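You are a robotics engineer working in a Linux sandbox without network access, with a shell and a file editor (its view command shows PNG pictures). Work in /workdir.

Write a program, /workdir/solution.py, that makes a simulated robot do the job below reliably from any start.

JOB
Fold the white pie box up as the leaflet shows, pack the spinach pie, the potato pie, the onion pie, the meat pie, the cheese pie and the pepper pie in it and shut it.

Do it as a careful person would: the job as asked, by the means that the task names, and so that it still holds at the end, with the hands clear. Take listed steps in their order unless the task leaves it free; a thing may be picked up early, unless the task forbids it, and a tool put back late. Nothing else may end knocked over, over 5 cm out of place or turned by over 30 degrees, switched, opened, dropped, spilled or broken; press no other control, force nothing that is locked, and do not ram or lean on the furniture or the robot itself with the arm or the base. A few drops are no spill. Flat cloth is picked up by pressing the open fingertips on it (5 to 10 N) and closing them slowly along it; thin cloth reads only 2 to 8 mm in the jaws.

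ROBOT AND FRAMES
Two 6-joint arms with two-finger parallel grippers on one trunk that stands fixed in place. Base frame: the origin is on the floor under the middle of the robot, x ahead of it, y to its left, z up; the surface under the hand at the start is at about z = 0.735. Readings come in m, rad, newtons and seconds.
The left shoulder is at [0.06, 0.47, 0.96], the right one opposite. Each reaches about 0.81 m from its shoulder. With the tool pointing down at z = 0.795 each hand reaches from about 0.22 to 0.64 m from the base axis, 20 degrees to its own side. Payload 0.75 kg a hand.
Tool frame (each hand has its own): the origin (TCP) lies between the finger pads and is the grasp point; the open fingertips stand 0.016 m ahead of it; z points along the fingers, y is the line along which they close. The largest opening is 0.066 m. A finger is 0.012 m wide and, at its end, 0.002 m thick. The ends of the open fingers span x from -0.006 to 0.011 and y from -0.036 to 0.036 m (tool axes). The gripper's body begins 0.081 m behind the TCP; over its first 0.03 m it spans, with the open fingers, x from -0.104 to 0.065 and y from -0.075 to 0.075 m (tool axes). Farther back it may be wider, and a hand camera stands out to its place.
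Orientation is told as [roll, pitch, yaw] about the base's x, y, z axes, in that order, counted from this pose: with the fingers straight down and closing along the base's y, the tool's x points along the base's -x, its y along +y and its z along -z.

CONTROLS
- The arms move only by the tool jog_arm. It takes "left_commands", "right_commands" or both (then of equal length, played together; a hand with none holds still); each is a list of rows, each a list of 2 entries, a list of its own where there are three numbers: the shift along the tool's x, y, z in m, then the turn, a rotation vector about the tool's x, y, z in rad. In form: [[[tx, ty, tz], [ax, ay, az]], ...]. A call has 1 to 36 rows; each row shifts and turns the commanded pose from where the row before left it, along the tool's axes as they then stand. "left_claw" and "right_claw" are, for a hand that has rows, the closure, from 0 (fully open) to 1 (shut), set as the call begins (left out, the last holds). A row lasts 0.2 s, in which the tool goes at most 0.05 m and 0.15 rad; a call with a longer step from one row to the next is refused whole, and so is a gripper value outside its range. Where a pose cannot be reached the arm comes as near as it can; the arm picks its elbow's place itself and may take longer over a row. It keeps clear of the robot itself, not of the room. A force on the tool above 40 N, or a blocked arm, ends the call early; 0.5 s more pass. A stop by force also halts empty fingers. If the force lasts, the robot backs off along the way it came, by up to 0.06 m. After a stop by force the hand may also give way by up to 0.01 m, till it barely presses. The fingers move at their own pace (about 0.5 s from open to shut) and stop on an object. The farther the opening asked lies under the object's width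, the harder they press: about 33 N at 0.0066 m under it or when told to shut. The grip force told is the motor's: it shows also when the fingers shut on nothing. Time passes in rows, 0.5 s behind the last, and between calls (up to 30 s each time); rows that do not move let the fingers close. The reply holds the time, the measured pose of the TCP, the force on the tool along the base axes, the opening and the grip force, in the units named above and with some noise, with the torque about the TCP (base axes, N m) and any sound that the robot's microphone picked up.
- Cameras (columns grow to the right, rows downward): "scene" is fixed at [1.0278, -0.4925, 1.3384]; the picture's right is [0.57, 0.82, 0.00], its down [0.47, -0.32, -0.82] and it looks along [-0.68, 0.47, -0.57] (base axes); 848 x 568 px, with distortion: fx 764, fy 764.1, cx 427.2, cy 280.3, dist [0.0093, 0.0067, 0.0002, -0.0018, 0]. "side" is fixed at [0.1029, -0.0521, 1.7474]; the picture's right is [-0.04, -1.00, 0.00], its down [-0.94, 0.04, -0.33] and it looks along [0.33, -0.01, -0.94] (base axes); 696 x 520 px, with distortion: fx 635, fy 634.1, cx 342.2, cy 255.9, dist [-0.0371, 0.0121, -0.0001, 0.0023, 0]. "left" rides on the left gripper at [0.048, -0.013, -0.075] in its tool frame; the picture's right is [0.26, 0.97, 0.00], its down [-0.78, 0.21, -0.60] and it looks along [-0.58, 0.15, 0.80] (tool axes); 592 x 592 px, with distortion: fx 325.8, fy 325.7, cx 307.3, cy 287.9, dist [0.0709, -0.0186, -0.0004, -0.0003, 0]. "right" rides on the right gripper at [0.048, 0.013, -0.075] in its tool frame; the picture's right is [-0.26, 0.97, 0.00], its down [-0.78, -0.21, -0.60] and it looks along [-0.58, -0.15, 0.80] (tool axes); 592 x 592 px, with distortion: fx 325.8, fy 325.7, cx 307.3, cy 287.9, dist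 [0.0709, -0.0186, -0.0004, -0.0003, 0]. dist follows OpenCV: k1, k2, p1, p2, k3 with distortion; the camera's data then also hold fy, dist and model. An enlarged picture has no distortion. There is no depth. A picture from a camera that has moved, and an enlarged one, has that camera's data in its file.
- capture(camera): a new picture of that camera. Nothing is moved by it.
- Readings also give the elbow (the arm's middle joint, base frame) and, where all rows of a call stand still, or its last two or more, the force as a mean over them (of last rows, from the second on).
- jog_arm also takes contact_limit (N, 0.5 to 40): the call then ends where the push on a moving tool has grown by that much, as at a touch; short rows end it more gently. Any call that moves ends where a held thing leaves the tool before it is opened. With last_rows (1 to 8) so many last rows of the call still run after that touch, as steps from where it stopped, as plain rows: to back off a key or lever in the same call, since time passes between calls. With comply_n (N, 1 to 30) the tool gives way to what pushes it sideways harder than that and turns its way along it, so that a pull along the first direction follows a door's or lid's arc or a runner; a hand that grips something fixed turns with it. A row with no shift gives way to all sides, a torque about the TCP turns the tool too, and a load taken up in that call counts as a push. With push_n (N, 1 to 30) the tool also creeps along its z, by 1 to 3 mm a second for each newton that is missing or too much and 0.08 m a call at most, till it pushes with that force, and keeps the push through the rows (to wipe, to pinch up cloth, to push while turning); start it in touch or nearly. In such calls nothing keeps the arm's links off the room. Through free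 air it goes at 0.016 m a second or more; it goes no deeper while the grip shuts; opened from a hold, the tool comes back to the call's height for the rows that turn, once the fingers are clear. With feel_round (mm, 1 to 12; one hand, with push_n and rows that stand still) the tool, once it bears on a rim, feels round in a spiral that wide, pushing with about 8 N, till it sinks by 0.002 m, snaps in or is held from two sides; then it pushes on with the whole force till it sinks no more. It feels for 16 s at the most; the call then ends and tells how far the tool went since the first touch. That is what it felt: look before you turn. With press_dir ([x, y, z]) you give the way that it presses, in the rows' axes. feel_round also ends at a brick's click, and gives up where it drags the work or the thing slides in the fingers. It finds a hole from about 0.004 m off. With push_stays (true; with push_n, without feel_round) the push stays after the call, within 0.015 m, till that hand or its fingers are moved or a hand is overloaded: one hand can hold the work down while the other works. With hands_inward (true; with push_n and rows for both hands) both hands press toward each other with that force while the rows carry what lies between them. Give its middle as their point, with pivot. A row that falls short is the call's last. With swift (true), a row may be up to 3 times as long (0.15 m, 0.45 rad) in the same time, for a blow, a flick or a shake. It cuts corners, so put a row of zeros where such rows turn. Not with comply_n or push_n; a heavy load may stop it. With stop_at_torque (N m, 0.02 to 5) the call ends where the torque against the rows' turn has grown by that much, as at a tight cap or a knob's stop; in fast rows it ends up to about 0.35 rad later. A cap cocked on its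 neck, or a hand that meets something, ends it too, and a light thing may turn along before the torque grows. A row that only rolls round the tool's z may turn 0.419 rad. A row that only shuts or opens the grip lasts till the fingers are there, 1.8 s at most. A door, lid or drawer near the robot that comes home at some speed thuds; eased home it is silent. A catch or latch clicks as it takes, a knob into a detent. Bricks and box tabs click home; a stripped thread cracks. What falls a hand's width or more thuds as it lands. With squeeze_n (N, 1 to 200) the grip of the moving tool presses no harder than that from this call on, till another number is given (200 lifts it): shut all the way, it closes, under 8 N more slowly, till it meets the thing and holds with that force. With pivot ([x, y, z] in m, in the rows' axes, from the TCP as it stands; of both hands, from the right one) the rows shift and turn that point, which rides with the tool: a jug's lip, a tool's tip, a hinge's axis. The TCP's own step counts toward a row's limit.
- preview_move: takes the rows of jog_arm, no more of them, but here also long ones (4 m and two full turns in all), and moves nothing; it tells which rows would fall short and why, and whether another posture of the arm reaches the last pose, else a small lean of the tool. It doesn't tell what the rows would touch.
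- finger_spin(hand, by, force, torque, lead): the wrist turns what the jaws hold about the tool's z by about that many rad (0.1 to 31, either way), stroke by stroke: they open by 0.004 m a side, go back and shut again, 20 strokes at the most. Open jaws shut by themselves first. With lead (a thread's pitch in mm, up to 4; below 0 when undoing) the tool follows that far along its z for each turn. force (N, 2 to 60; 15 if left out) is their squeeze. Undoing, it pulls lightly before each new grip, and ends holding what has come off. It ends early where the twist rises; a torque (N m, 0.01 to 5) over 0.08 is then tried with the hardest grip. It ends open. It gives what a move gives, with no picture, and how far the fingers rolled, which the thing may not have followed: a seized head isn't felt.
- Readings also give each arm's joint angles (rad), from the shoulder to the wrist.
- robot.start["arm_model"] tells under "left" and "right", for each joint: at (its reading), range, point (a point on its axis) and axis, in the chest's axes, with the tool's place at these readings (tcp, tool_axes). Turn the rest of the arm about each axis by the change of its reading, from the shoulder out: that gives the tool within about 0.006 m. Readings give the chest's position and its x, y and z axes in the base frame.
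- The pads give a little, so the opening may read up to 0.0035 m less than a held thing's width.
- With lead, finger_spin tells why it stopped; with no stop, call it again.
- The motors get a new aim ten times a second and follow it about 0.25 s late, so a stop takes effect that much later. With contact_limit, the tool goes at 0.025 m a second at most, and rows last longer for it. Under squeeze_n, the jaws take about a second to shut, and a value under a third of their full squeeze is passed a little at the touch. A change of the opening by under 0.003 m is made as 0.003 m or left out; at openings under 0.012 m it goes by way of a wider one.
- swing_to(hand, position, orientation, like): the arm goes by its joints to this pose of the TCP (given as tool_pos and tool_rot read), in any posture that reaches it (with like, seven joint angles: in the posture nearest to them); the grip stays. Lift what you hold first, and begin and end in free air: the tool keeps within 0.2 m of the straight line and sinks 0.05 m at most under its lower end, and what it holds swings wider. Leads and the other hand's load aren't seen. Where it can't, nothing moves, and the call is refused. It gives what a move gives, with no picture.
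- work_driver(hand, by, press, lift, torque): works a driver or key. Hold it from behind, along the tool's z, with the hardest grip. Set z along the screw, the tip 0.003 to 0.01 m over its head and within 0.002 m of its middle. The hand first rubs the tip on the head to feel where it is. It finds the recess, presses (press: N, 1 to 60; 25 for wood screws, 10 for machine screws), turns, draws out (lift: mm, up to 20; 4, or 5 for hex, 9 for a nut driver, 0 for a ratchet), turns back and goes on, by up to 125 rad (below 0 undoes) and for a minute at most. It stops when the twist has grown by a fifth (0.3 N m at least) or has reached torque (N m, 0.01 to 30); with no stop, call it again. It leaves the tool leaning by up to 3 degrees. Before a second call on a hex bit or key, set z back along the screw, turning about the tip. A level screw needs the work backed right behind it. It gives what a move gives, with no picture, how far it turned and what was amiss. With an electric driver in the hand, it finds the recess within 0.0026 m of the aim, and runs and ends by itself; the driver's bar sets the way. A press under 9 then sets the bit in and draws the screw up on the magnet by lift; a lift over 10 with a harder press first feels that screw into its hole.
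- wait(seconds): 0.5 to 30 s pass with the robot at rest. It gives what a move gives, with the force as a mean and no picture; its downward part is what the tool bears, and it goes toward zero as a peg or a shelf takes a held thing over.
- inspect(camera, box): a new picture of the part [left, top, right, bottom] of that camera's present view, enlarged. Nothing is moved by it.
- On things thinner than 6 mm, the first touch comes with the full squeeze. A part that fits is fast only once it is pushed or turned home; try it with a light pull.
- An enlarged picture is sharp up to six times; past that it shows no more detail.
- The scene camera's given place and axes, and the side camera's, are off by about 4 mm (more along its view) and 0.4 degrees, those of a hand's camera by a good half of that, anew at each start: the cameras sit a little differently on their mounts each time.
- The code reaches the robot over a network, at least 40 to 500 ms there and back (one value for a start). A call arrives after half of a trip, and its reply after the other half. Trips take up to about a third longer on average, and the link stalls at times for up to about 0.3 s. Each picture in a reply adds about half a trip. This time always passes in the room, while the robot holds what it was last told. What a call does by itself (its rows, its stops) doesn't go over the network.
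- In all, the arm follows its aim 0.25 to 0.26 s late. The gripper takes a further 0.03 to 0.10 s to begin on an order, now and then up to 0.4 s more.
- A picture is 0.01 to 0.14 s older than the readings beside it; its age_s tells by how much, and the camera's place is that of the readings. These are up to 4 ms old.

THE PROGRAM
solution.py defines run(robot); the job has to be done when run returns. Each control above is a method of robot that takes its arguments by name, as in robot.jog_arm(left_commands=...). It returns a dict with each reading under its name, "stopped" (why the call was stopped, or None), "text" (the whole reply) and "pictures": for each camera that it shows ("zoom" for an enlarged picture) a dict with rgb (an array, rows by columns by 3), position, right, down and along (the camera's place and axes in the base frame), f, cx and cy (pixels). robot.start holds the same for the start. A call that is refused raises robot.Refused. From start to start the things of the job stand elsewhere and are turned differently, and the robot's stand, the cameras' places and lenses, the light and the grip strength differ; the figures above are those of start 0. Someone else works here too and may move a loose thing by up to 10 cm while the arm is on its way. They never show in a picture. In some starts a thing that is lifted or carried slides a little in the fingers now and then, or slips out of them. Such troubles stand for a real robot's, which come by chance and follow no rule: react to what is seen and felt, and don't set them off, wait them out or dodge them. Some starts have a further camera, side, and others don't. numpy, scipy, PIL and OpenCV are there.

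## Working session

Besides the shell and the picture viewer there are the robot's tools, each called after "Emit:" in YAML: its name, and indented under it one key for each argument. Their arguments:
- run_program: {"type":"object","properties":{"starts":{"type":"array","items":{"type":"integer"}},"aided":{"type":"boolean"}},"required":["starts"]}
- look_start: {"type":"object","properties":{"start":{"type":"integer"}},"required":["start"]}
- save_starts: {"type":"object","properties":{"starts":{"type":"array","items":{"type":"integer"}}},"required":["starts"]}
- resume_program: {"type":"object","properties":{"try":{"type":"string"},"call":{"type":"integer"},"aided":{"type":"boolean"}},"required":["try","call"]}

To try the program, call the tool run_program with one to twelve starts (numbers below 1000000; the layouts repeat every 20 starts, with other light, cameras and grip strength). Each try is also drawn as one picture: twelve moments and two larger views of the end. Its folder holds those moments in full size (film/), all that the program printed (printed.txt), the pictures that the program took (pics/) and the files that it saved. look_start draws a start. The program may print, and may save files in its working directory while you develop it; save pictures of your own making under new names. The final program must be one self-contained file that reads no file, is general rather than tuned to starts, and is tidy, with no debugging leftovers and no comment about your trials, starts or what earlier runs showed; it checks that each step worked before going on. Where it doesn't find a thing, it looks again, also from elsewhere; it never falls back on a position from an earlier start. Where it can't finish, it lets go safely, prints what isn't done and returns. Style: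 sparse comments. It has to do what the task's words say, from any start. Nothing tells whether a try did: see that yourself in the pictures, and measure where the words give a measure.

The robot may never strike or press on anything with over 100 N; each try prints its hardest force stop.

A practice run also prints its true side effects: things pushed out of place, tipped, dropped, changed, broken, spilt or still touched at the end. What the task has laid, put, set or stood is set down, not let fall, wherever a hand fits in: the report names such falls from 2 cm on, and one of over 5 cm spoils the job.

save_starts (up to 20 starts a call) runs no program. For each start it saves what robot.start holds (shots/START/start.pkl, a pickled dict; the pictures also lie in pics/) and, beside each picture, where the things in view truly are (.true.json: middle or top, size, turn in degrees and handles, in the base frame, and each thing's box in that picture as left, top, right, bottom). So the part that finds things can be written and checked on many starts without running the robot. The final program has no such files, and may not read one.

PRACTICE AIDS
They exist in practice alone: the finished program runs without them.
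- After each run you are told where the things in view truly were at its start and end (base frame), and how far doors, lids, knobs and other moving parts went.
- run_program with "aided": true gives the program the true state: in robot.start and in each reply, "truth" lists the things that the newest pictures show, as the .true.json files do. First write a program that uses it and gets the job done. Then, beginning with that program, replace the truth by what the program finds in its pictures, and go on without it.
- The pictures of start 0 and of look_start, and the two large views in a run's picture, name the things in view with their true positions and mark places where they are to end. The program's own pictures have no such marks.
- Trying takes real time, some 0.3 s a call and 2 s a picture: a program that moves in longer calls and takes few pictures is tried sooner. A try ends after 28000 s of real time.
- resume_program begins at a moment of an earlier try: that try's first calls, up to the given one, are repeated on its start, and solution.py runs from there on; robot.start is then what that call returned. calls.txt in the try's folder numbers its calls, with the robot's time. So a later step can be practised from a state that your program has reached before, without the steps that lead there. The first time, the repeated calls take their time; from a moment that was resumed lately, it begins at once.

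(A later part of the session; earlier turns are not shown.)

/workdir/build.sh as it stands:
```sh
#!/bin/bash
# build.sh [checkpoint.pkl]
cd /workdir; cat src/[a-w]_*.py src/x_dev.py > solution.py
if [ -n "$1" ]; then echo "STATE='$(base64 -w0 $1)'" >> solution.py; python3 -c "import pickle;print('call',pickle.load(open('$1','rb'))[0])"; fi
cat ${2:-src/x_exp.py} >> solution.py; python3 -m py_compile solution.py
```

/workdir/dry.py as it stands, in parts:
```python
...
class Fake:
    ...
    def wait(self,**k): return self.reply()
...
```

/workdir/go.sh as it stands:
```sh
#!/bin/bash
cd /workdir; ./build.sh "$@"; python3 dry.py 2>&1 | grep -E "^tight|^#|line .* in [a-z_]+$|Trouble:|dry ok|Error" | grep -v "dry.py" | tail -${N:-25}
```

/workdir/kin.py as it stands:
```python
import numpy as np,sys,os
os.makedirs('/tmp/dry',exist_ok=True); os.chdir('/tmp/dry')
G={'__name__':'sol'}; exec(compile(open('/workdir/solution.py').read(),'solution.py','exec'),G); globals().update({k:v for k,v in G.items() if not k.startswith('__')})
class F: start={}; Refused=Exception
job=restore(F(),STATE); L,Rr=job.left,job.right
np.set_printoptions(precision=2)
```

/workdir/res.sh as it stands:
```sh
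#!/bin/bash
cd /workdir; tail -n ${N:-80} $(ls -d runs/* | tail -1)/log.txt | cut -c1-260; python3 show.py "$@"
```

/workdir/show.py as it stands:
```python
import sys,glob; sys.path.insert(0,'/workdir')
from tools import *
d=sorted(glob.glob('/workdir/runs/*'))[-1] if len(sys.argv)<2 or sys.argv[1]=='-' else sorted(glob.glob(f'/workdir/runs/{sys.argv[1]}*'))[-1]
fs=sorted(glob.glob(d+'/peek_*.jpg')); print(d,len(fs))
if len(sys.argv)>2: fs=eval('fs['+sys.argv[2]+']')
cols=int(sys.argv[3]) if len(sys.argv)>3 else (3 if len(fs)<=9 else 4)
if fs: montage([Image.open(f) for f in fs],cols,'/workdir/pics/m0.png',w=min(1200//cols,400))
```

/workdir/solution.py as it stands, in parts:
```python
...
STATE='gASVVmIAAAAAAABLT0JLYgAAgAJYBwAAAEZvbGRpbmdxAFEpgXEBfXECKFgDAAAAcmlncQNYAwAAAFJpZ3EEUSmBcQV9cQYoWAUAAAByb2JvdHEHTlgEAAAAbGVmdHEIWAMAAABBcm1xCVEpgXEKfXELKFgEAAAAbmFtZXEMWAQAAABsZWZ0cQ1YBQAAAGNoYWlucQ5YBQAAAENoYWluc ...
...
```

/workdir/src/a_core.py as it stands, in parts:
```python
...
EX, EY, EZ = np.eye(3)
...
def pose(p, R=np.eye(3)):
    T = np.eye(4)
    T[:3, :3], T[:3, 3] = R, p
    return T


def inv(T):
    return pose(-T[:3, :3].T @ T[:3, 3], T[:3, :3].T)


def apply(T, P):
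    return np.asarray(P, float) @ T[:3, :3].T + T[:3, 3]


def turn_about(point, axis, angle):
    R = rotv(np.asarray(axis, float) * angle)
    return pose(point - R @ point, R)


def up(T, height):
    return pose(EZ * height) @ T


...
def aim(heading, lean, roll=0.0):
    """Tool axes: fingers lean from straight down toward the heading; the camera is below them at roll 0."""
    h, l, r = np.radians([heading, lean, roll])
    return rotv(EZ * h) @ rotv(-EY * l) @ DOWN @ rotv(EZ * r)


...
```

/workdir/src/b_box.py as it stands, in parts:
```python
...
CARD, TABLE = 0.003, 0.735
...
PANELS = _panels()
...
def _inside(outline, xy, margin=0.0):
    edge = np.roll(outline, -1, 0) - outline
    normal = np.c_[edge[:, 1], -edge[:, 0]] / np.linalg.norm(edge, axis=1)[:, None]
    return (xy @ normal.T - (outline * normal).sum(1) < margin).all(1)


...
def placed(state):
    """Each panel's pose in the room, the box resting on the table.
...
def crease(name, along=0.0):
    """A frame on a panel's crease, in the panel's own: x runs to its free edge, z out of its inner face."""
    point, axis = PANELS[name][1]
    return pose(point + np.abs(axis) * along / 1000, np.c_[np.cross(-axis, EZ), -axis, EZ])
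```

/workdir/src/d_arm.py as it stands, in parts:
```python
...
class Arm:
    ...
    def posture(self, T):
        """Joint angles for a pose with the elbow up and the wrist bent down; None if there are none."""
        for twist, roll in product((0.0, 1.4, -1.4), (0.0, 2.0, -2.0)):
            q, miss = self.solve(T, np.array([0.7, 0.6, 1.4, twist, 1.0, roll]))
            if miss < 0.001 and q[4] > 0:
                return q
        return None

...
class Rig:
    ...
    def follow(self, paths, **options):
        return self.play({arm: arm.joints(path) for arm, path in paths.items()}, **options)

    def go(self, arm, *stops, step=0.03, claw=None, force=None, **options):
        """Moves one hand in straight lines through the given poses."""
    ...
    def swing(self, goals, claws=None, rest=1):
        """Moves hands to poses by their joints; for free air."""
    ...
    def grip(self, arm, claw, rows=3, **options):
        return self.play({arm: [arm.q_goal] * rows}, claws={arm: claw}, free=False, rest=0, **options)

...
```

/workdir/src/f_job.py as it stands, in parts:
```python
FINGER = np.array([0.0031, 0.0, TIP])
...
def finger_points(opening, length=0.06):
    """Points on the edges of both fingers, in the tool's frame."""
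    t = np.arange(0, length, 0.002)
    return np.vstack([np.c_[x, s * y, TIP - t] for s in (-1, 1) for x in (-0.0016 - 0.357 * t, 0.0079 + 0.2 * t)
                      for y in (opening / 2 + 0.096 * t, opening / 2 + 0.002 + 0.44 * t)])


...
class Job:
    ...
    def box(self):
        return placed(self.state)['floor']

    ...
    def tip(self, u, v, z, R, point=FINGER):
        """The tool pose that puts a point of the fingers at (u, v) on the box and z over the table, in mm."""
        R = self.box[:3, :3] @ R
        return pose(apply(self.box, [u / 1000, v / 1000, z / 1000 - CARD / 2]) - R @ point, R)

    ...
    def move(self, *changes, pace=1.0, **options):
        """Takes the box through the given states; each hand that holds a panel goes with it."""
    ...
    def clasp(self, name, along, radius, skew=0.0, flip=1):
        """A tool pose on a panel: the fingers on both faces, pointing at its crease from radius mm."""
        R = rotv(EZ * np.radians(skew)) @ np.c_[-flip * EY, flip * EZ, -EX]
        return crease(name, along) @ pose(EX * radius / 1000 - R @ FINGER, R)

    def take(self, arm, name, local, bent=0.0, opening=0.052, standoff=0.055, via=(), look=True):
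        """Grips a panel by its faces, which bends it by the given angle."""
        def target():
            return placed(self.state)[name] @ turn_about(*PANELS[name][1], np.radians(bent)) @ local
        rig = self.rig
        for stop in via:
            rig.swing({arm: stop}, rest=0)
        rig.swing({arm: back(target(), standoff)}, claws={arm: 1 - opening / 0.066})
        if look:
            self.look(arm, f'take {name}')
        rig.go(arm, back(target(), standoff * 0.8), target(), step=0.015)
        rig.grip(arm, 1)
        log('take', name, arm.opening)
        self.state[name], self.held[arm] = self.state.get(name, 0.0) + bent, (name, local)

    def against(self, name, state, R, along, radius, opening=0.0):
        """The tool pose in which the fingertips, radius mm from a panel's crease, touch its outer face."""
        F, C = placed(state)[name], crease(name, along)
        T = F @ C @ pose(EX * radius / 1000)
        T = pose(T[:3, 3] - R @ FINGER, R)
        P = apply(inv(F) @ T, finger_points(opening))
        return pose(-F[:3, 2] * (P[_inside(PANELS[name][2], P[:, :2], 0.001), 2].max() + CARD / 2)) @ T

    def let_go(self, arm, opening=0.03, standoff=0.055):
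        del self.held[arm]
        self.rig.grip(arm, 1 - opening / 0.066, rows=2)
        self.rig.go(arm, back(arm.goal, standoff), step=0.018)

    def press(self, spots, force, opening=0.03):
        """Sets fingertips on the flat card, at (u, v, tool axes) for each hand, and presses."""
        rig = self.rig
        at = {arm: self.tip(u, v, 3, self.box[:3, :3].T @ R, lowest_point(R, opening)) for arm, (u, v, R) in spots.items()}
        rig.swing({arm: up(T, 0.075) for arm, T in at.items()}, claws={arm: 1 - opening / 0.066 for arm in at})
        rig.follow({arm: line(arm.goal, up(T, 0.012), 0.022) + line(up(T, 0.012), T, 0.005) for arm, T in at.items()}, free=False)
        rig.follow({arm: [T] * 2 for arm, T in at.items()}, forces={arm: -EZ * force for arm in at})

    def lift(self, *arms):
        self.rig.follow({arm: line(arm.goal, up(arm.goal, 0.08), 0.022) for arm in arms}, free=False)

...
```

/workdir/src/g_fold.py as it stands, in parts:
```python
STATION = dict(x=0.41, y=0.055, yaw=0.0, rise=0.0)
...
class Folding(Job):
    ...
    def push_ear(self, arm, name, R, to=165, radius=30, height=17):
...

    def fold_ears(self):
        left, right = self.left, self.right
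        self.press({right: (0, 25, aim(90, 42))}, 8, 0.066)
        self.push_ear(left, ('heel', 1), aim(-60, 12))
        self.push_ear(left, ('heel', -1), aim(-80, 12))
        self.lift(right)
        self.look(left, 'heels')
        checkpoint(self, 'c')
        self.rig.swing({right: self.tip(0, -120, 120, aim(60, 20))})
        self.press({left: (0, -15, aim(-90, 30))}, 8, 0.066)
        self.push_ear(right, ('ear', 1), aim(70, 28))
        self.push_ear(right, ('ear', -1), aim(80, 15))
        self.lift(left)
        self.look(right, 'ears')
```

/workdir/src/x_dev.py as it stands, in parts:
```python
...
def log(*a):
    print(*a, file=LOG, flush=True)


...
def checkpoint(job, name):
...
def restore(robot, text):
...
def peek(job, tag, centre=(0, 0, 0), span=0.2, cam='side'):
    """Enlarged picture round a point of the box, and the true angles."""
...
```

```bash
cd /workdir && python3 - <<'E'
s=open('src/g_fold.py').read()
a=s.index("    def fold_ears")
s=s[:a]+'''    def fold_ears(self):
        left, right = self.left, self.right
        self.rig.swing({left: self.tip(20, 170, 110, aim(-60, 22))}, rest=0)
        self.press({right: (0, -30, aim(88, 38))}, 8, 0.066)
        self.push_ear(left, ('heel', 1), aim(-60, 22), radius=33)
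        self.push_ear(left, ('heel', -1), aim(-85, 22), radius=33)
        self.lift(right)
        self.look(left, 'heels')
        checkpoint(self, 'c')
        self.rig.swing({right: self.tip(0, -150, 110, aim(60, 20))})
        self.press({left: (0, 35, aim(-90, 35))}, 8, 0.066)
        self.push_ear(right, ('ear', 1), aim(70, 28), radius=37)
        self.push_ear(right, ('ear', -1), aim(85, 20), radius=35)
        self.lift(left)
        self.look(right, 'ears')
'''
open('src/g_fold.py','w').write(s)
E
./go.sh runs/040_start13/ck_b.pkl
```

```text
call 79
tight push_ear:833 fold_ears:845 {'lstand': 9}
tight push_ear:834 fold_ears:845 {'lstand': 9}
tight push_ear:833 fold_ears:852 {'rstand': 4}
tight push_ear:834 fold_ears:852 {'rstand': 4}
dry ok 26 calls 238 rows
```

Emit:
resume_program:
  try: "040_start13"
  call: 79
  aided: true

```text
start 13: the program ran to its end; ended at 243 s after 41 calls; force stops 0; side effects: none; picture: runs/041_start13/film.png
truly, at the start (base frame, m): white pie box middle [0.437, 0.024, 0.736], turned -1.0 degrees; spinach pie middle [0.407, -0.229, 0.75], turned -99.0 degrees; white pie box inside top [0.437, 0.026, 0.738], turned -1.0 degrees; potato pie middle [0.487, -0.234, 0.75], turned -90.0 degrees; onion pie middle [0.567, -0.239, 0.75], turned -81.0 degrees; meat pie middle [0.406, -0.31, 0.75], turned -99.0 degrees; cheese pie middle [0.486, -0.314, 0.75], turned -90.0 degrees; pepper pie middle [0.566, -0.319, 0.75], turned -81.0 degrees; pierced wind cover middle [0.432, -0.455, 0.77], turned -90.0 degrees; baking tray middle [0.488, -0.274, 0.739], turned -93.0 degrees; bowl grommet middle [0.337, -0.45, 0.755], turned -90.0 degrees; brass shaft sleeve middle [0.332, -0.53, 0.775], turned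 -90.0 degrees; clay pipe bowl middle [0.412, -0.555, 0.772], turned -90.0 degrees; white pie box inner wall middle [0.433, -0.143, 0.736], turned to 0.0 degrees (shut 90.0, open 0.0); white pie box left side middle [0.323, 0.027, 0.736], turned to 0.0 degrees (shut 90.0, open 0.0); white pie box wall top middle [0.433, -0.119, 0.736], turned to 0.0 degrees (shut 90.0, open 0.0)
truly, at the end (base frame, m): white pie box middle [0.413, 0.055, 0.737], turned -1.0 degrees; spinach pie middle [0.407, -0.229, 0.75], turned -99.0 degrees; white pie box inside top [0.413, 0.057, 0.738], turned -1.0 degrees; potato pie middle [0.487, -0.234, 0.75], turned -90.0 degrees; onion pie middle [0.567, -0.239, 0.75], turned -81.0 degrees; meat pie middle [0.406, -0.31, 0.75], turned -99.0 degrees; cheese pie middle [0.486, -0.314, 0.75], turned -90.0 degrees; pepper pie middle [0.566, -0.319, 0.75], turned -81.0 degrees; white pie box left front ear middle [0.337, -0.033, 0.766], turned to 98.4 degrees (shut 90.0, open 0.0); white pie box right back ear middle [0.487, 0.144, 0.762], turned to 98.9 degrees (shut 90.0, open 0.0); white pie box left back ear middle [0.338, 0.149, 0.765], turned to 91.2 degrees (shut 90.0, open 0.0); white pie box front wall middle [0.411, -0.063, 0.737], turned to 0.6 degrees (shut 90.0, open 0.0); white pie box back wall middle [0.415, 0.174, 0.736], turned to -0.0 degrees (shut 90.0, open 0.0); white pie box wall top middle [0.411, -0.088, 0.737], turned to -0.0 degrees (shut 90.0, open 0.0); white pie box right side middle [0.509, 0.054, 0.758], turned to 77.9 degrees (shut 90.0, open 0.0); white pie box left side middle [0.314, 0.057, 0.757], turned to 68.3 degrees (shut 90.0, open 0.0)
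truly, parts that move: white pie box inner wall turns from 90 (shut) to 0 (open) degrees: 0 at the start, 0 to 0 on the way, 0 at the end; white pie box left side turns from 90 (shut) to 0 (open) degrees: 0 at the start, 0 to 141 on the way, 68.3 at the end; white pie box wall top turns from 90 (shut) to 0 (open) degrees: 0 at the start, 0 to 0.2 on the way, -0 at the end; white pie box left lid wing turns from 90 (shut) to 0 (open) degrees: 0 at the start, 0 to 0.1 on the way, 0.1 at the end; white pie box lid flap turns from 90 (shut) to 0 (open) degrees: 0 at the start, -3.1 to 9.8 on the way, 0.6 at the end; white pie box lid turns from 90 (shut) to 0 (open) degrees: 0 at the start, -3.1 to 9.2 on the way, -0 at the end; white pie box front wall turns from 90 (shut) to 0 (open) degrees: -0 at the start, -2.8 to 1.2 on the way, 0.6 at the end; white pie box back wall turns from 90 (shut) to 0 (open) degrees: -0 at the start, -0.7 to 3.2 on the way, -0 at the end
```

```bash
cd /workdir && ./res.sh
```

```text
@ 87 ('heel', 1) side-=82 heel+=168 side+=73 x=413.0 y=54.0 yaw=0.0 z -1 tilt 0
@ 90 off side-=82 heel+=99 side+=72 x=413.0 y=53.0 yaw=0.0 z -1 tilt 0
@ 94 ('heel', -1) side-=73 side+=72 heel-=158 x=413.0 y=53.0 yaw=0.0 z -1 tilt 0
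@ 97 off side-=70 side+=72 heel-=91 x=413.0 y=53.0 yaw=0.0 z -1 tilt 0
look 99 heels x=411.0 y=51.0 yaw=0.0 heel+=99 heel-=91 side+=72 side-=70 0
CHECKPOINT c 99
@ 107 ('ear', 1) side-=70 heel+=99 side+=78 ear+=169 heel-=91 x=415.0 y=53.0 yaw=-0.8 z 0 tilt 0
@ 110 off side-=70 heel+=99 side+=78 ear+=99 heel-=91 x=415.0 y=53.0 yaw=-0.8 z 0 tilt 0
@ 114 ('ear', -1) ear-=167 side-=70 heel+=99 side+=78 heel-=91 x=415.0 y=53.0 yaw=-0.8 z 0 tilt 0
@ 117 off ear-=98 side-=68 heel+=99 side+=78 heel-=91 x=415.0 y=53.0 yaw=-0.8 z 0 tilt 0
look 119 ears x=413.0 y=55.0 yaw=-0.8 ear-=98 heel+=99 heel-=91 ear+=99 side+=78 side-=68 0
@ 120 free ear-=98 side-=68 heel+=99 side+=78 heel-=91 x=413.0 y=55.0 yaw=-0.8 z 1 tilt 0
CHECKPOINT d 120
/workdir/runs/041_start13 9
```

View /workdir/pics/m0.png

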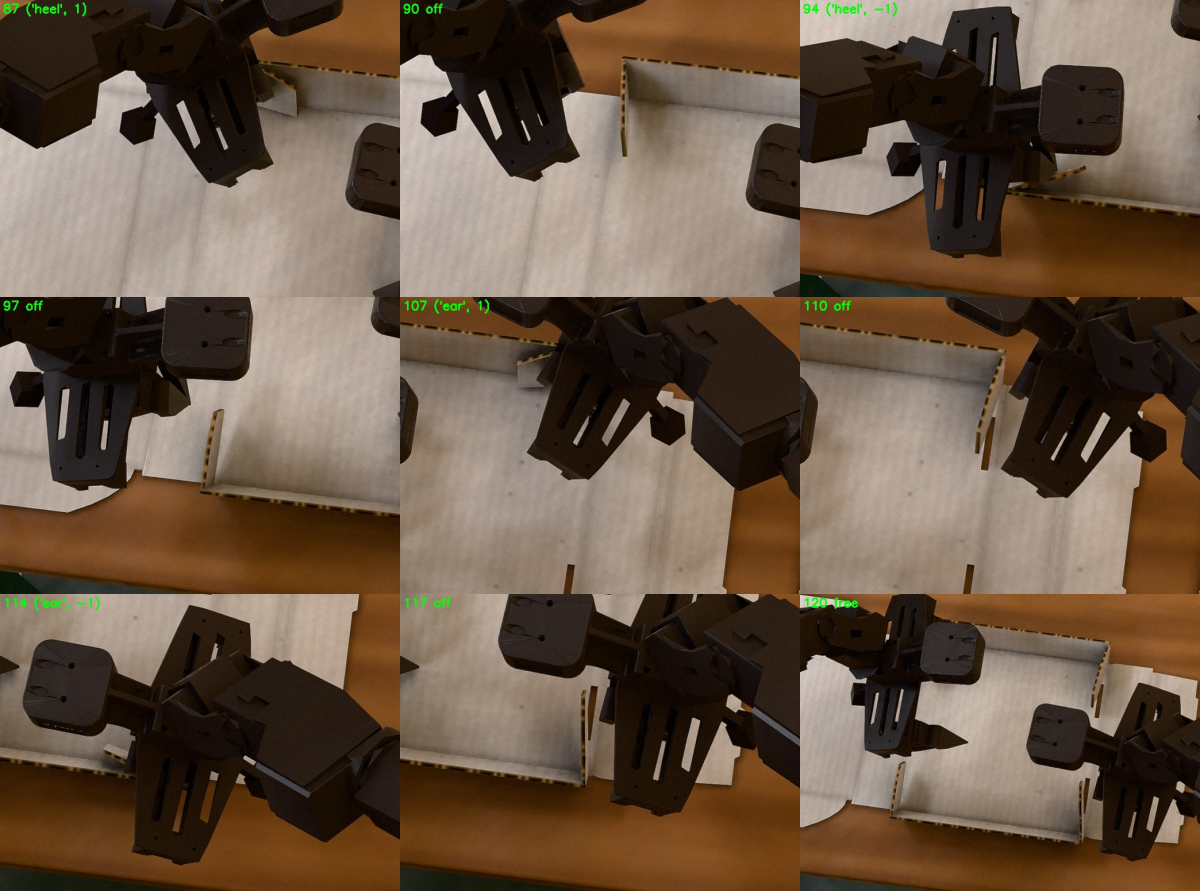

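```bash
cd /workdir
cat >> src/g_fold.py <<'E'

    def raise_front(self):
        left, right, wall = self.left, self.right, ('side', -1)
        self.rig.swing({right: self.tip(-55, -200, 120, aim(80, 30, 90))}, rest=0)
        self.take(left, wall, self.clasp(wall, 45, 18, -22, 1), bent=82 - self.state[wall], opening=0.04)
        self.move({**STATION, 'y': 0.07, 'roll': -20, wall: 88})
        peek(self, 'tilted', (-50, -100, 0), 0.2)
        self.take(right, 'inner', self.clasp('inner', -50, 24, -10, FLIP), bent=32, opening=0.044, standoff=0.045)
        peek(self, 'taken', (-50, -100, 0), 0.2)
        self.move({**STATION, 'roll': 0, wall: 86, 'front': 50, 'inner': 5}, {'front': 88, 'inner': 0})
        peek(self, 'up', (-50, -100, 0), 0.2)
        self.rig.robot.wait(seconds=3)
        self.move({'front': 55})
        self.let_go(right, 0.03, 0.04)
        peek(self, 'off', (-50, -100, 0), 0.2)


FLIP = 1
E
cat > src/x_exp.py <<'E'


def experiment(robot):
    job = restore(robot, STATE); job.__class__ = Folding; rig = job.rig
    job.raise_front()
    checkpoint(job, 'e')
E
./go.sh runs/041_start13/ck_d.pkl; sed -i 's/^FLIP = 1/FLIP = -1/' src/g_fold.py;  ./go.sh runs/041_start13/ck_d.pkl
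```

```text
call 120
tight raise_front:865 experiment:1083 {'jump': np.float64(0.55)}
tight raise_front:868 experiment:1083 {'jump': np.float64(0.54)}
dry ok 12 calls 84 rows
call 120
    f=Fake(); G['experiment'](f); print('dry ok',f.n,'calls',f.rows,'rows')
  File "solution.py", line 1083, in experiment
  File "solution.py", line 865, in raise_front
  File "solution.py", line 720, in move
  File "solution.py", line 533, in follow
  File "solution.py", line 445, in joints
sol.Trouble: the right hand cannot reach [0.354, -0.088, 0.812] [0.83, 0.44, 1.97, 0.75, 0.28, 3.0]
```

```bash
cd /workdir && sed -i 's/^FLIP = -1/FLIP = 1/; s/-50, 24, -10, FLIP/-50, 24, 5, FLIP/; s/aim(80, 30, 90)/aim(95, 30, -90)/' src/g_fold.py;  ./go.sh runs/041_start13/ck_d.pkl; cat > /tmp/t.py <<'E'
exec(open('/workdir/kin.py').read())
job.__class__=Folding
for fl in (1,-1):
  T=placed({**job.state,'front':88})['inner']@job.clasp('inner',-50,24,5,fl); print(T[:3].round(2), Rr.posture(T))
for r in (90,-90): print(aim(95,0,r).round(2))
E
python3 /tmp/t.py
```

```text
call 120
    f=Fake(); G['experiment'](f); print('dry ok',f.n,'calls',f.rows,'rows')
  File "solution.py", line 1083, in experiment
  File "solution.py", line 859, in raise_front
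  File "solution.py", line 549, in swing
sol.Trouble: the right hand cannot reach [ 0.4 -0.2  0.9]
[[-1.    0.01 -0.09  0.37]
 [ 0.01  1.    0.04 -0.04]
 [ 0.09  0.03 -1.    0.83]] [0.91 0.76 1.19 0.11 1.2  0.84]
[[ 1.   -0.01 -0.09  0.36]
 [-0.01 -1.    0.04 -0.04]
 [-0.09 -0.03 -1.    0.83]] [ 0.92  0.74  1.23  0.11  1.18 -2.29]
[[-1.   -0.09  0.  ]
 [-0.09  1.    0.  ]
 [ 0.    0.   -1.  ]]
[[ 1.    0.09  0.  ]
 [ 0.09 -1.    0.  ]
 [ 0.    0.   -1.  ]]
```

```bash
cd /workdir && sed -i 's/aim(95, 30, -90)/aim(95, 30, 90)/' src/g_fold.py;  ./go.sh runs/041_start13/ck_d.pkl
```

```text
call 120
dry ok 12 calls 78 rows
```

Emit:
resume_program:
  try: "041_start13"
  call: 120
  aided: true

```text
start 13: the program ran to its end; ended at 271 s after 19 calls; force stops 0; side effects: pie box left side is still touched; picture: runs/042_start13/film.png
truly, at the start (base frame, m): white pie box middle [0.437, 0.024, 0.736], turned -1.0 degrees; spinach pie middle [0.407, -0.229, 0.75], turned -99.0 degrees; white pie box inside top [0.437, 0.026, 0.738], turned -1.0 degrees; potato pie middle [0.487, -0.234, 0.75], turned -90.0 degrees; onion pie middle [0.567, -0.239, 0.75], turned -81.0 degrees; meat pie middle [0.406, -0.31, 0.75], turned -99.0 degrees; cheese pie middle [0.486, -0.314, 0.75], turned -90.0 degrees; pepper pie middle [0.566, -0.319, 0.75], turned -81.0 degrees; pierced wind cover middle [0.432, -0.455, 0.77], turned -90.0 degrees; baking tray middle [0.488, -0.274, 0.739], turned -93.0 degrees; bowl grommet middle [0.337, -0.45, 0.755], turned -90.0 degrees; brass shaft sleeve middle [0.332, -0.53, 0.775], turned -90.0 degrees; clay pipe bowl middle [0.412, -0.555, 0.772], turned -90.0 degrees; white pie box inner wall middle [0.433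, -0.143, 0.736], turned to 0.0 degrees (shut 90.0, open 0.0); white pie box left side middle [0.323, 0.027, 0.736], turned to 0.0 degrees (shut 90.0, open 0.0); white pie box wall top middle [0.433, -0.119, 0.736], turned to 0.0 degrees (shut 90.0, open 0.0)
truly, at the end (base frame, m): white pie box middle [0.411, 0.057, 0.736], turned 0.0 degrees; spinach pie middle [0.407, -0.229, 0.75], turned -99.0 degrees; white pie box inside top [0.411, 0.059, 0.738], turned 0.0 degrees; potato pie middle [0.487, -0.234, 0.75], turned -90.0 degrees; onion pie middle [0.567, -0.239, 0.75], turned -81.0 degrees; meat pie middle [0.406, -0.31, 0.75], turned -99.0 degrees; cheese pie middle [0.486, -0.314, 0.75], turned -90.0 degrees; pepper pie middle [0.566, -0.319, 0.75], turned -81.0 degrees; white pie box left side middle [0.318, 0.057, 0.758], turned to 85.5 degrees (shut 90.0, open 0.0); white pie box left back ear middle [0.342, 0.15, 0.76], turned to 91.1 degrees (shut 90.0, open 0.0); white pie box inner wall middle [0.412, -0.11, 0.737], turned to -0.2 degrees (shut 90.0, open 0.0); white pie box wall top middle [0.412, -0.086, 0.737], turned to -0.1 degrees (shut 90.0, open 0.0); white pie box left front ear middle [0.345, -0.032, 0.76], turned to 98.2 degrees (shut 90.0, open 0.0); white pie box back wall middle [0.411, 0.176, 0.736], turned to 0.0 degrees (shut 90.0, open 0.0); white pie box front wall middle [0.411, -0.061, 0.737], turned to 0.9 degrees (shut 90.0, open 0.0); white pie box right front ear middle [0.481, -0.031, 0.763], turned to 99.2 degrees (shut 90.0, open 0.0)
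truly, parts that move: white pie box inner wall turns from 90 (shut) to 0 (open) degrees: 0 at the start, -0.2 to 0 on the way, -0.2 at the end; white pie box left side turns from 90 (shut) to 0 (open) degrees: 0 at the start, 0 to 88.2 on the way, 85.5 at the end; white pie box wall top turns from 90 (shut) to 0 (open) degrees: 0 at the start, -0.6 to 0 on the way, -0.1 at the end; white pie box left front ear turns from 90 (shut) to 0 (open) degrees: -0.9 at the start, -0.9 to 168.1 on the way, 98.2 at the end; white pie box front wall turns from 90 (shut) to 0 (open) degrees: 0.6 at the start, -2.8 to 0.9 on the way, 0.9 at the end; white pie box back wall turns from 90 (shut) to 0 (open) degrees: -0.6 at the start, -0.6 to 0 on the way, 0 at the end; white pie box right back ear turns from 90 (shut) to 0 (open) degrees: -0.8 at the start, -0.8 to 169.5 on the way, 98.8 at the end; white pie box left back ear turns from 90 (shut) to 0 (open) degrees: -0.6 at the start, -0.6 to 157.8 on the way, 91.1 at the end
```

```bash
cd /workdir && ./res.sh
```

```text
look 123 take ('side', -1) x=413.0 y=55.0 yaw=-0.8 ear-=98 heel+=99 heel-=91 ear+=99 side+=78 side-=68 0
take ('side', -1) 0.0017
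@ 127 tilted heel+=99 heel-=91 side-=88 ear-=98 x=411.0 y=74.0 yaw=0.0 z -3 tilt 19
look 129 take inner x=412.0 y=73.0 yaw=0.0 roll=-19 ear-=98 heel+=99 heel-=91 ear+=99 side+=78 side-=88 0
take inner 0.0
@ 132 taken heel-=91 side-=88 ear-=98 front=-2 ear+=99 x=412.0 y=73.0 yaw=0.0 z -3 tilt 19
@ 134 up heel-=91 side-=86 ear-=98 ear+=99 x=411.0 y=57.0 yaw=0.0 z -1 tilt 0
@ 139 off heel-=91 side-=86 ear-=98 ear+=99 x=411.0 y=57.0 yaw=0.0 z -2 tilt 0
CHECKPOINT e 139
/workdir/runs/042_start13 4
```

View /workdir/pics/m0.png

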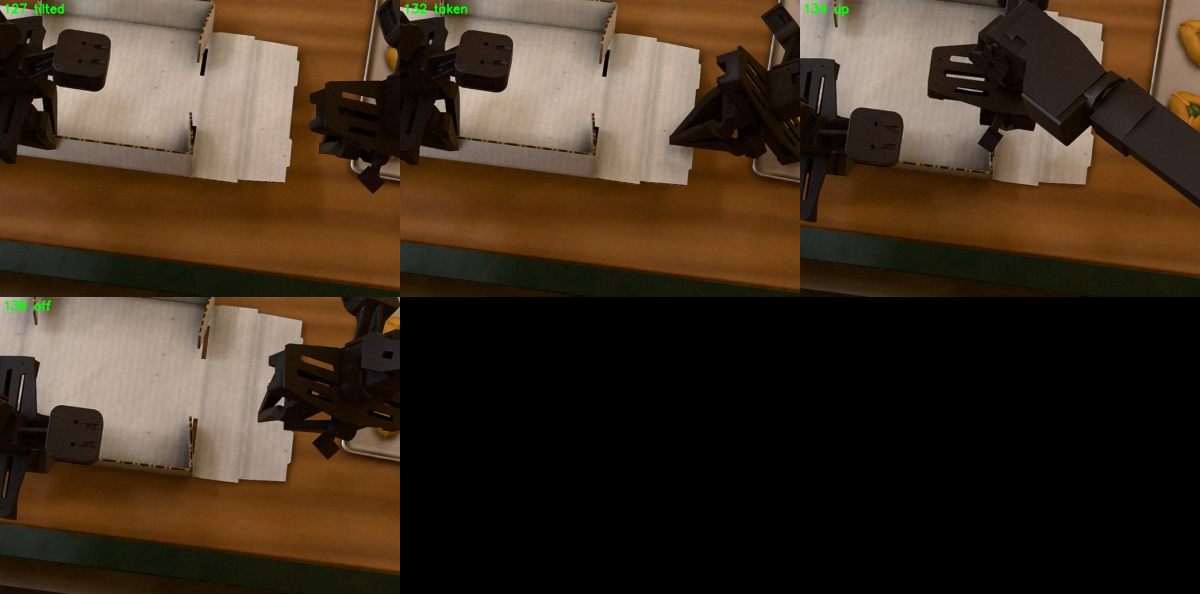

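```bash
cd /workdir && python3 - <<'E'
s=open('src/f_job.py').read()
a=s.index("    def take(self, arm, name"); b=s.index("    def against(")
s=s[:a]+'''    def take(self, arm, name, local, bent=0.0, opening=0.052, standoff=0.055, via=(), look=True):
        """Grips a panel by its faces, which bends it by the given angle."""
        def stops():
            F = placed(self.state)[name]
            end = F @ turn_about(*PANELS[name][1], np.radians(bent)) @ local
            astride = pose(apply(F @ local, FINGER) - apply(end, FINGER)) @ end
            away = F[:3, :3] @ local[:3, 2] * -standoff
            return pose(away) @ astride, pose(away * 0.8) @ astride, astride, end
        rig = self.rig
        for stop in via:
            rig.swing({arm: stop}, rest=0)
        rig.swing({arm: stops()[0]}, claws={arm: 1 - opening / 0.066})
        if look:
            self.look(arm, f'take {name}')
        rig.go(arm, *stops()[1:3], step=0.015)
        rig.go(arm, stops()[3], claw=1, free=False, rest=2)
        log('take', name, arm.opening)
        self.state[name], self.held[arm] = self.state.get(name, 0.0) + bent, (name, local)

'''+s[b:]
open('src/f_job.py','w').write(s)
E
sed -i "s/-50, 24, 5, FLIP), bent=32/-50, 17, 5, FLIP), bent=32/" src/g_fold.py; ./go.sh runs/041_start13/ck_d.pkl
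```

```text
call 120
tight take:738 raise_front:867 {'rtray': 1}
tight take:741 raise_front:867 {'rtray': 1}
tight take:742 raise_front:867 {'rtray': 10}
dry ok 12 calls 80 rows
```

```bash
cd /workdir && sed -i "s/'y': 0.07, 'roll': -20/'y': 0.08, 'roll': -25/; s/bent=32, opening=0.044, standoff=0.045/bent=35, opening=0.04, standoff=0.045/" src/g_fold.py; ./go.sh runs/041_start13/ck_d.pkl
```

```text
call 120
dry ok 12 calls 82 rows
```

Emit:
resume_program:
  try: "041_start13"
  call: 120
  aided: true

```text
start 13: the program ran to its end; ended at 272 s after 19 calls; force stops 0; side effects: pie box left side is still touched; picture: runs/043_start13/film.png
truly, at the start (base frame, m): white pie box middle [0.437, 0.024, 0.736], turned -1.0 degrees; spinach pie middle [0.407, -0.229, 0.75], turned -99.0 degrees; white pie box inside top [0.437, 0.026, 0.738], turned -1.0 degrees; potato pie middle [0.487, -0.234, 0.75], turned -90.0 degrees; onion pie middle [0.567, -0.239, 0.75], turned -81.0 degrees; meat pie middle [0.406, -0.31, 0.75], turned -99.0 degrees; cheese pie middle [0.486, -0.314, 0.75], turned -90.0 degrees; pepper pie middle [0.566, -0.319, 0.75], turned -81.0 degrees; pierced wind cover middle [0.432, -0.455, 0.77], turned -90.0 degrees; baking tray middle [0.488, -0.274, 0.739], turned -93.0 degrees; bowl grommet middle [0.337, -0.45, 0.755], turned -90.0 degrees; brass shaft sleeve middle [0.332, -0.53, 0.775], turned -90.0 degrees; clay pipe bowl middle [0.412, -0.555, 0.772], turned -90.0 degrees; white pie box inner wall middle [0.433, -0.143, 0.736], turned to 0.0 degrees (shut 90.0, open 0.0); white pie box left side middle [0.323, 0.027, 0.736], turned to 0.0 degrees (shut 90.0, open 0.0); white pie box wall top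 middle [0.433, -0.119, 0.736], turned to 0.0 degrees (shut 90.0, open 0.0)
truly, at the end (base frame, m): white pie box middle [0.411, 0.059, 0.736], turned 0.0 degrees; spinach pie middle [0.407, -0.229, 0.75], turned -99.0 degrees; white pie box inside top [0.411, 0.06, 0.738], turned 0.0 degrees; potato pie middle [0.487, -0.234, 0.75], turned -90.0 degrees; onion pie middle [0.567, -0.239, 0.75], turned -81.0 degrees; meat pie middle [0.406, -0.31, 0.75], turned -99.0 degrees; cheese pie middle [0.486, -0.314, 0.75], turned -90.0 degrees; pepper pie middle [0.566, -0.319, 0.75], turned -81.0 degrees; white pie box left side middle [0.318, 0.059, 0.758], turned to 85.8 degrees (shut 90.0, open 0.0); white pie box left back ear middle [0.342, 0.151, 0.76], turned to 91.1 degrees (shut 90.0, open 0.0); white pie box inner wall middle [0.411, -0.089, 0.786], turned to 4.3 degrees (shut 90.0, open 0.0); white pie box wall top middle [0.411, -0.072, 0.768], turned to 1.1 degrees (shut 90.0, open 0.0); white pie box front wall middle [0.411, -0.054, 0.751], turned to 42.6 degrees (shut 90.0, open 0.0); white pie box left front ear middle [0.345, -0.031, 0.76], turned to 98.2 degrees (shut 90.0, open 0.0); white pie box back wall middle [0.411, 0.177, 0.736], turned to 0.0 degrees (shut 90.0, open 0.0); white pie box right front ear middle [0.481, -0.03, 0.763], turned to 99.1 degrees (shut 90.0, open 0.0)
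truly, parts that move: white pie box inner wall turns from 90 (shut) to 0 (open) degrees: 0 at the start, 0 to 15.3 on the way, 4.3 at the end; white pie box left side turns from 90 (shut) to 0 (open) degrees: 0 at the start, 0 to 87.7 on the way, 85.8 at the end; white pie box wall top turns from 90 (shut) to 0 (open) degrees: 0 at the start, 0 to 11.9 on the way, 1.1 at the end; white pie box left front ear turns from 90 (shut) to 0 (open) degrees: 98.4 at the start, 98.2 to 98.4 on the way, 98.2 at the end; white pie box right back ear turns from 90 (shut) to 0 (open) degrees: 98.9 at the start, 98.8 to 98.9 on the way, 98.8 at the end; white pie box left back ear turns from 90 (shut) to 0 (open) degrees: 91.2 at the start, 91.1 to 91.2 on the way, 91.1 at the end; white pie box front wall turns from 90 (shut) to 0 (open) degrees: 0.6 at the start, 0.5 to 79.4 on the way, 42.6 at the end; white pie box back wall turns from 90 (shut) to 0 (open) degrees: -0 at the start, -0.5 to 1.5 on the way, 0 at the end
```

```bash
cd /workdir && ./res.sh
```

```text
look 123 take ('side', -1) x=413.0 y=55.0 yaw=-0.8 ear-=98 heel+=99 heel-=91 ear+=99 side+=78 side-=68 0
take ('side', -1) 0.0017
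@ 127 tilted heel+=99 heel-=91 side-=88 ear-=98 x=412.0 y=85.0 yaw=0.0 z -3 tilt 25
look 129 take inner x=412.0 y=85.0 yaw=0.0 roll=-25 ear-=98 heel+=99 heel-=91 ear+=99 side+=78 side-=88 0
take inner 0.002
@ 132 taken heel-=91 side-=86 inner=15 top=12 ear-=98 front=10 ear+=99 x=411.0 y=86.0 yaw=1.0 z -8 tilt 26
@ 134 up heel-=91 side-=86 inner=6 top=4 ear-=98 front=79 ear+=99 x=412.0 y=60.0 yaw=0.8 z -1 tilt 0
@ 139 off heel-=91 side-=86 inner=4 ear-=98 front=43 ear+=99 x=411.0 y=59.0 yaw=0.0 z -2 tilt 0
CHECKPOINT e 139
/workdir/runs/043_start13 4
```

View /workdir/pics/m0.png

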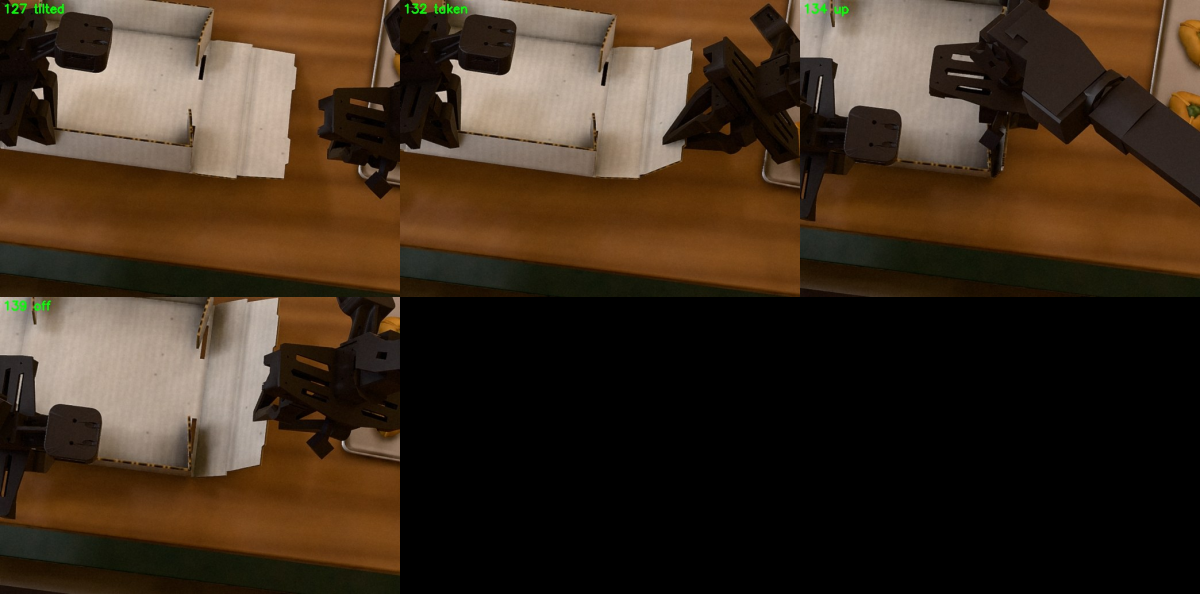

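```bash
cd /workdir
python3 - <<'E'
s=open('src/f_job.py').read()
a=s.index("    def against("); b=s.index("    def let_go(")
s=s[:a]+'''    def against(self, name, state, R, along, radius, opening=0.0):
        """The tool pose in which a fingertip, radius mm from a panel's crease, touches its outer face."""
        F = placed(state)[name]
        spot = apply(F @ crease(name, along), EX * radius / 1000)
        T = pose(spot - R @ (FINGER + EY * opening / 2), R)
        P = finger_points(opening)
        P = apply(inv(F) @ T, P[P[:, 1] >= 0] if opening else P)
        return pose(-F[:3, 2] * (P[_inside(PANELS[name][2], P[:, :2], 0.001), 2].max() + CARD / 2)) @ T

'''+s[b:]
open('src/f_job.py','w').write(s)
s=open('src/g_fold.py').read()
s=s.replace('''

FLIP = 1
''','').replace('FLIP','1')
s+='''

    def roll_front(self):
        rig, arm, left = self.rig, self.right, self.left

        def push(front, bend, lean, opening, radius=27):
            state = {**self.state, 'front': front, 'top': bend / 2, 'inner': bend / 2}
            return self.against('inner', state, self.box[:3, :3] @ aim(90, lean, 90), -40, radius, opening)
        rig.follow({left: [left.goal] * 2}, forces={left: -8 * EZ})
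        start = push(self.state['front'] - 4, 0, 40, 0.04, 36)
        start = pose(self.box[:3, :3] @ [0, -0.012, 0]) @ start
        rig.go(arm, up(start, 0.05), start, claw=1 - 0.04 / 0.066)
        peek(self, 'start', (-30, -100, 0), 0.15)
        path = [push(f, 0, 40 - (f - 40) / 10, 0.04, 36 - (f - 40) / 5.5) for f in np.linspace(self.state['front'], 90, 6)]
        rig.follow({arm: path}, free=False)
        peek(self, 'front', (-30, -100, 0), 0.15)
        rig.follow({arm: [push(90, b, 35 - b / 20, 0.04) for b in np.linspace(15, 100, 6)]}, free=False)
        peek(self, 'b100', (-30, -100, 0), 0.15)
        for bend, lean, opening in ((135, 24, 0.03), (160, 12, 0.02), (180, 0, 0.007)):
            rig.go(arm, push(90, bend, lean, opening), step=0.005, claw=1 - opening / 0.066 if bend < 180 else 1, free=False, rest=2)
            peek(self, f'b{bend} {arm.opening}', (-30, -100, 0), 0.15)
        log(arm.opening)
'''
open('src/g_fold.py','w').write(s)
E
cat > src/x_exp.py <<'E'


def experiment(robot):
    job = restore(robot, STATE); job.__class__ = Folding; rig = job.rig
    job.look(job.right, 'front raised')
    job.roll_front()
    checkpoint(job, 'f')
    rig.grip(job.right, 0.6); job.lift(job.right)
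    peek(job, 'off', (-30, -100, 0), 0.15)
E
./go.sh runs/043_start13/ck_e.pkl
```

```text
call 139
tight roll_front:887 experiment:1108 {'rtray': 11}
tight roll_front:895 experiment:1108 {'rbox': 9}
tight roll_front:895 experiment:1108 {'rbox': 11}
tight roll_front:895 experiment:1108 {'hands': 10}
tight experiment:1110 {'hands': 10}
tight lift:769 experiment:1110 {'hands': 10}
dry ok 9 calls 51 rows
```

Emit:
resume_program:
  try: "043_start13"
  call: 139
  aided: true

```text
start 13: the program ran to its end; ended at 289 s after 17 calls; force stops 0; side effects: pie box left side is still touched; picture: runs/044_start13/film.png
truly, at the start (base frame, m): white pie box middle [0.437, 0.024, 0.736], turned -1.0 degrees; spinach pie middle [0.407, -0.229, 0.75], turned -99.0 degrees; white pie box inside top [0.437, 0.026, 0.738], turned -1.0 degrees; potato pie middle [0.487, -0.234, 0.75], turned -90.0 degrees; onion pie middle [0.567, -0.239, 0.75], turned -81.0 degrees; meat pie middle [0.406, -0.31, 0.75], turned -99.0 degrees; cheese pie middle [0.486, -0.314, 0.75], turned -90.0 degrees; pepper pie middle [0.566, -0.319, 0.75], turned -81.0 degrees; pierced wind cover middle [0.432, -0.455, 0.77], turned -90.0 degrees; baking tray middle [0.488, -0.274, 0.739], turned -93.0 degrees; bowl grommet middle [0.337, -0.45, 0.755], turned -90.0 degrees; brass shaft sleeve middle [0.332, -0.53, 0.775], turned -90.0 degrees; clay pipe bowl middle [0.412, -0.555, 0.772], turned -90.0 degrees; white pie box inner wall middle [0.433, -0.143, 0.736], turned to 0.0 degrees (shut 90.0, open 0.0); white pie box left side middle [0.323, 0.027, 0.736], turned to 0.0 degrees (shut 90.0, open 0.0); white pie box wall top middle [0.433, -0.119, 0.736], turned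 to 0.0 degrees (shut 90.0, open 0.0)
truly, at the end (base frame, m): white pie box middle [0.412, 0.061, 0.736], turned 1.0 degrees; spinach pie middle [0.407, -0.229, 0.75], turned -99.0 degrees; white pie box inside top [0.412, 0.062, 0.738], turned 1.0 degrees; potato pie middle [0.487, -0.234, 0.75], turned -90.0 degrees; onion pie middle [0.567, -0.239, 0.75], turned -81.0 degrees; meat pie middle [0.406, -0.31, 0.75], turned -99.0 degrees; cheese pie middle [0.486, -0.314, 0.75], turned -90.0 degrees; pepper pie middle [0.566, -0.319, 0.75], turned -81.0 degrees; white pie box left side middle [0.319, 0.06, 0.758], turned to 85.7 degrees (shut 90.0, open 0.0); white pie box left back ear middle [0.342, 0.153, 0.76], turned to 91.1 degrees (shut 90.0, open 0.0); white pie box inner wall middle [0.413, -0.05, 0.793], turned to 47.0 degrees (shut 90.0, open 0.0); white pie box wall top middle [0.413, -0.063, 0.774], turned to 30.7 degrees (shut 90.0, open 0.0); white pie box left front ear middle [0.346, -0.029, 0.76], turned to 98.2 degrees (shut 90.0, open 0.0); white pie box front wall middle [0.413, -0.049, 0.754], turned to 52.1 degrees (shut 90.0, open 0.0); white pie box back wall middle [0.411, 0.179, 0.737], turned to 0.0 degrees (shut 90.0, open 0.0); white pie box right front ear middle [0.481, -0.03, 0.762], turned to 93.5 degrees (shut 90.0, open 0.0)
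truly, parts that move: white pie box inner wall turns from 90 (shut) to 0 (open) degrees: 0 at the start, 0 to 96.2 on the way, 47 at the end; white pie box left side turns from 90 (shut) to 0 (open) degrees: 0 at the start, 0 to 87.8 on the way, 85.7 at the end; white pie box wall top turns from 90 (shut) to 0 (open) degrees: 0 at the start, 0 to 62.3 on the way, 30.7 at the end; white pie box left front ear turns from 90 (shut) to 0 (open) degrees: 98.4 at the start, 98.2 to 129 on the way, 98.2 at the end; white pie box right back ear turns from 90 (shut) to 0 (open) degrees: 98.9 at the start, 98.8 to 98.9 on the way, 98.8 at the end; white pie box left back ear turns from 90 (shut) to 0 (open) degrees: 91.2 at the start, 91.1 to 91.2 on the way, 91.1 at the end; white pie box front wall turns from 90 (shut) to 0 (open) degrees: 0.6 at the start, 0.5 to 92.7 on the way, 52.1 at the end; white pie box back wall turns from 90 (shut) to 0 (open) degrees: -0 at the start, -0.6 to 1.5 on the way, 0 at the end
```

```bash
cd /workdir && ./res.sh
```

```text
look 140 front raised x=411.0 y=59.0 yaw=0.0 front=42 inner=4 ear-=98 heel+=99 heel-=91 ear+=99 side+=78 side-=86 0
@ 143 start side-=85 heel-=91 inner=4 front=42 ear-=98 ear+=99 x=411.0 y=59.0 yaw=0.0 z 0 tilt 0
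@ 145 front side-=85 heel-=91 inner=6 top=4 front=86 ear-=98 ear+=99 x=411.0 y=59.0 yaw=0.0 z 0 tilt 0
@ 147 b100 side-=84 heel-=91 inner=16 top=62 front=93 ear-=128 ear+=110 x=411.0 y=59.0 yaw=0.0 z 0 tilt 0
@ 149 b135 0.0328 side-=85 heel-=91 inner=33 top=60 front=92 ear-=117 ear+=110 x=412.0 y=60.0 yaw=0.3 z 0 tilt 0
@ 151 b160 0.0287 side-=86 heel-=91 inner=56 top=45 front=92 ear-=115 ear+=109 x=412.0 y=60.0 yaw=0.8 z 0 tilt 0
@ 153 b180 0.0238 side-=86 heel-=91 inner=96 top=14 front=91 ear-=108 ear+=104 x=412.0 y=61.0 yaw=0.8 z 0 tilt 0
0.0238
CHECKPOINT f 153
@ 156 off side-=86 heel-=91 inner=47 top=31 front=52 ear-=98 ear+=94 x=412.0 y=61.0 yaw=0.8 z 0 tilt 0
/workdir/runs/044_start13 7
```

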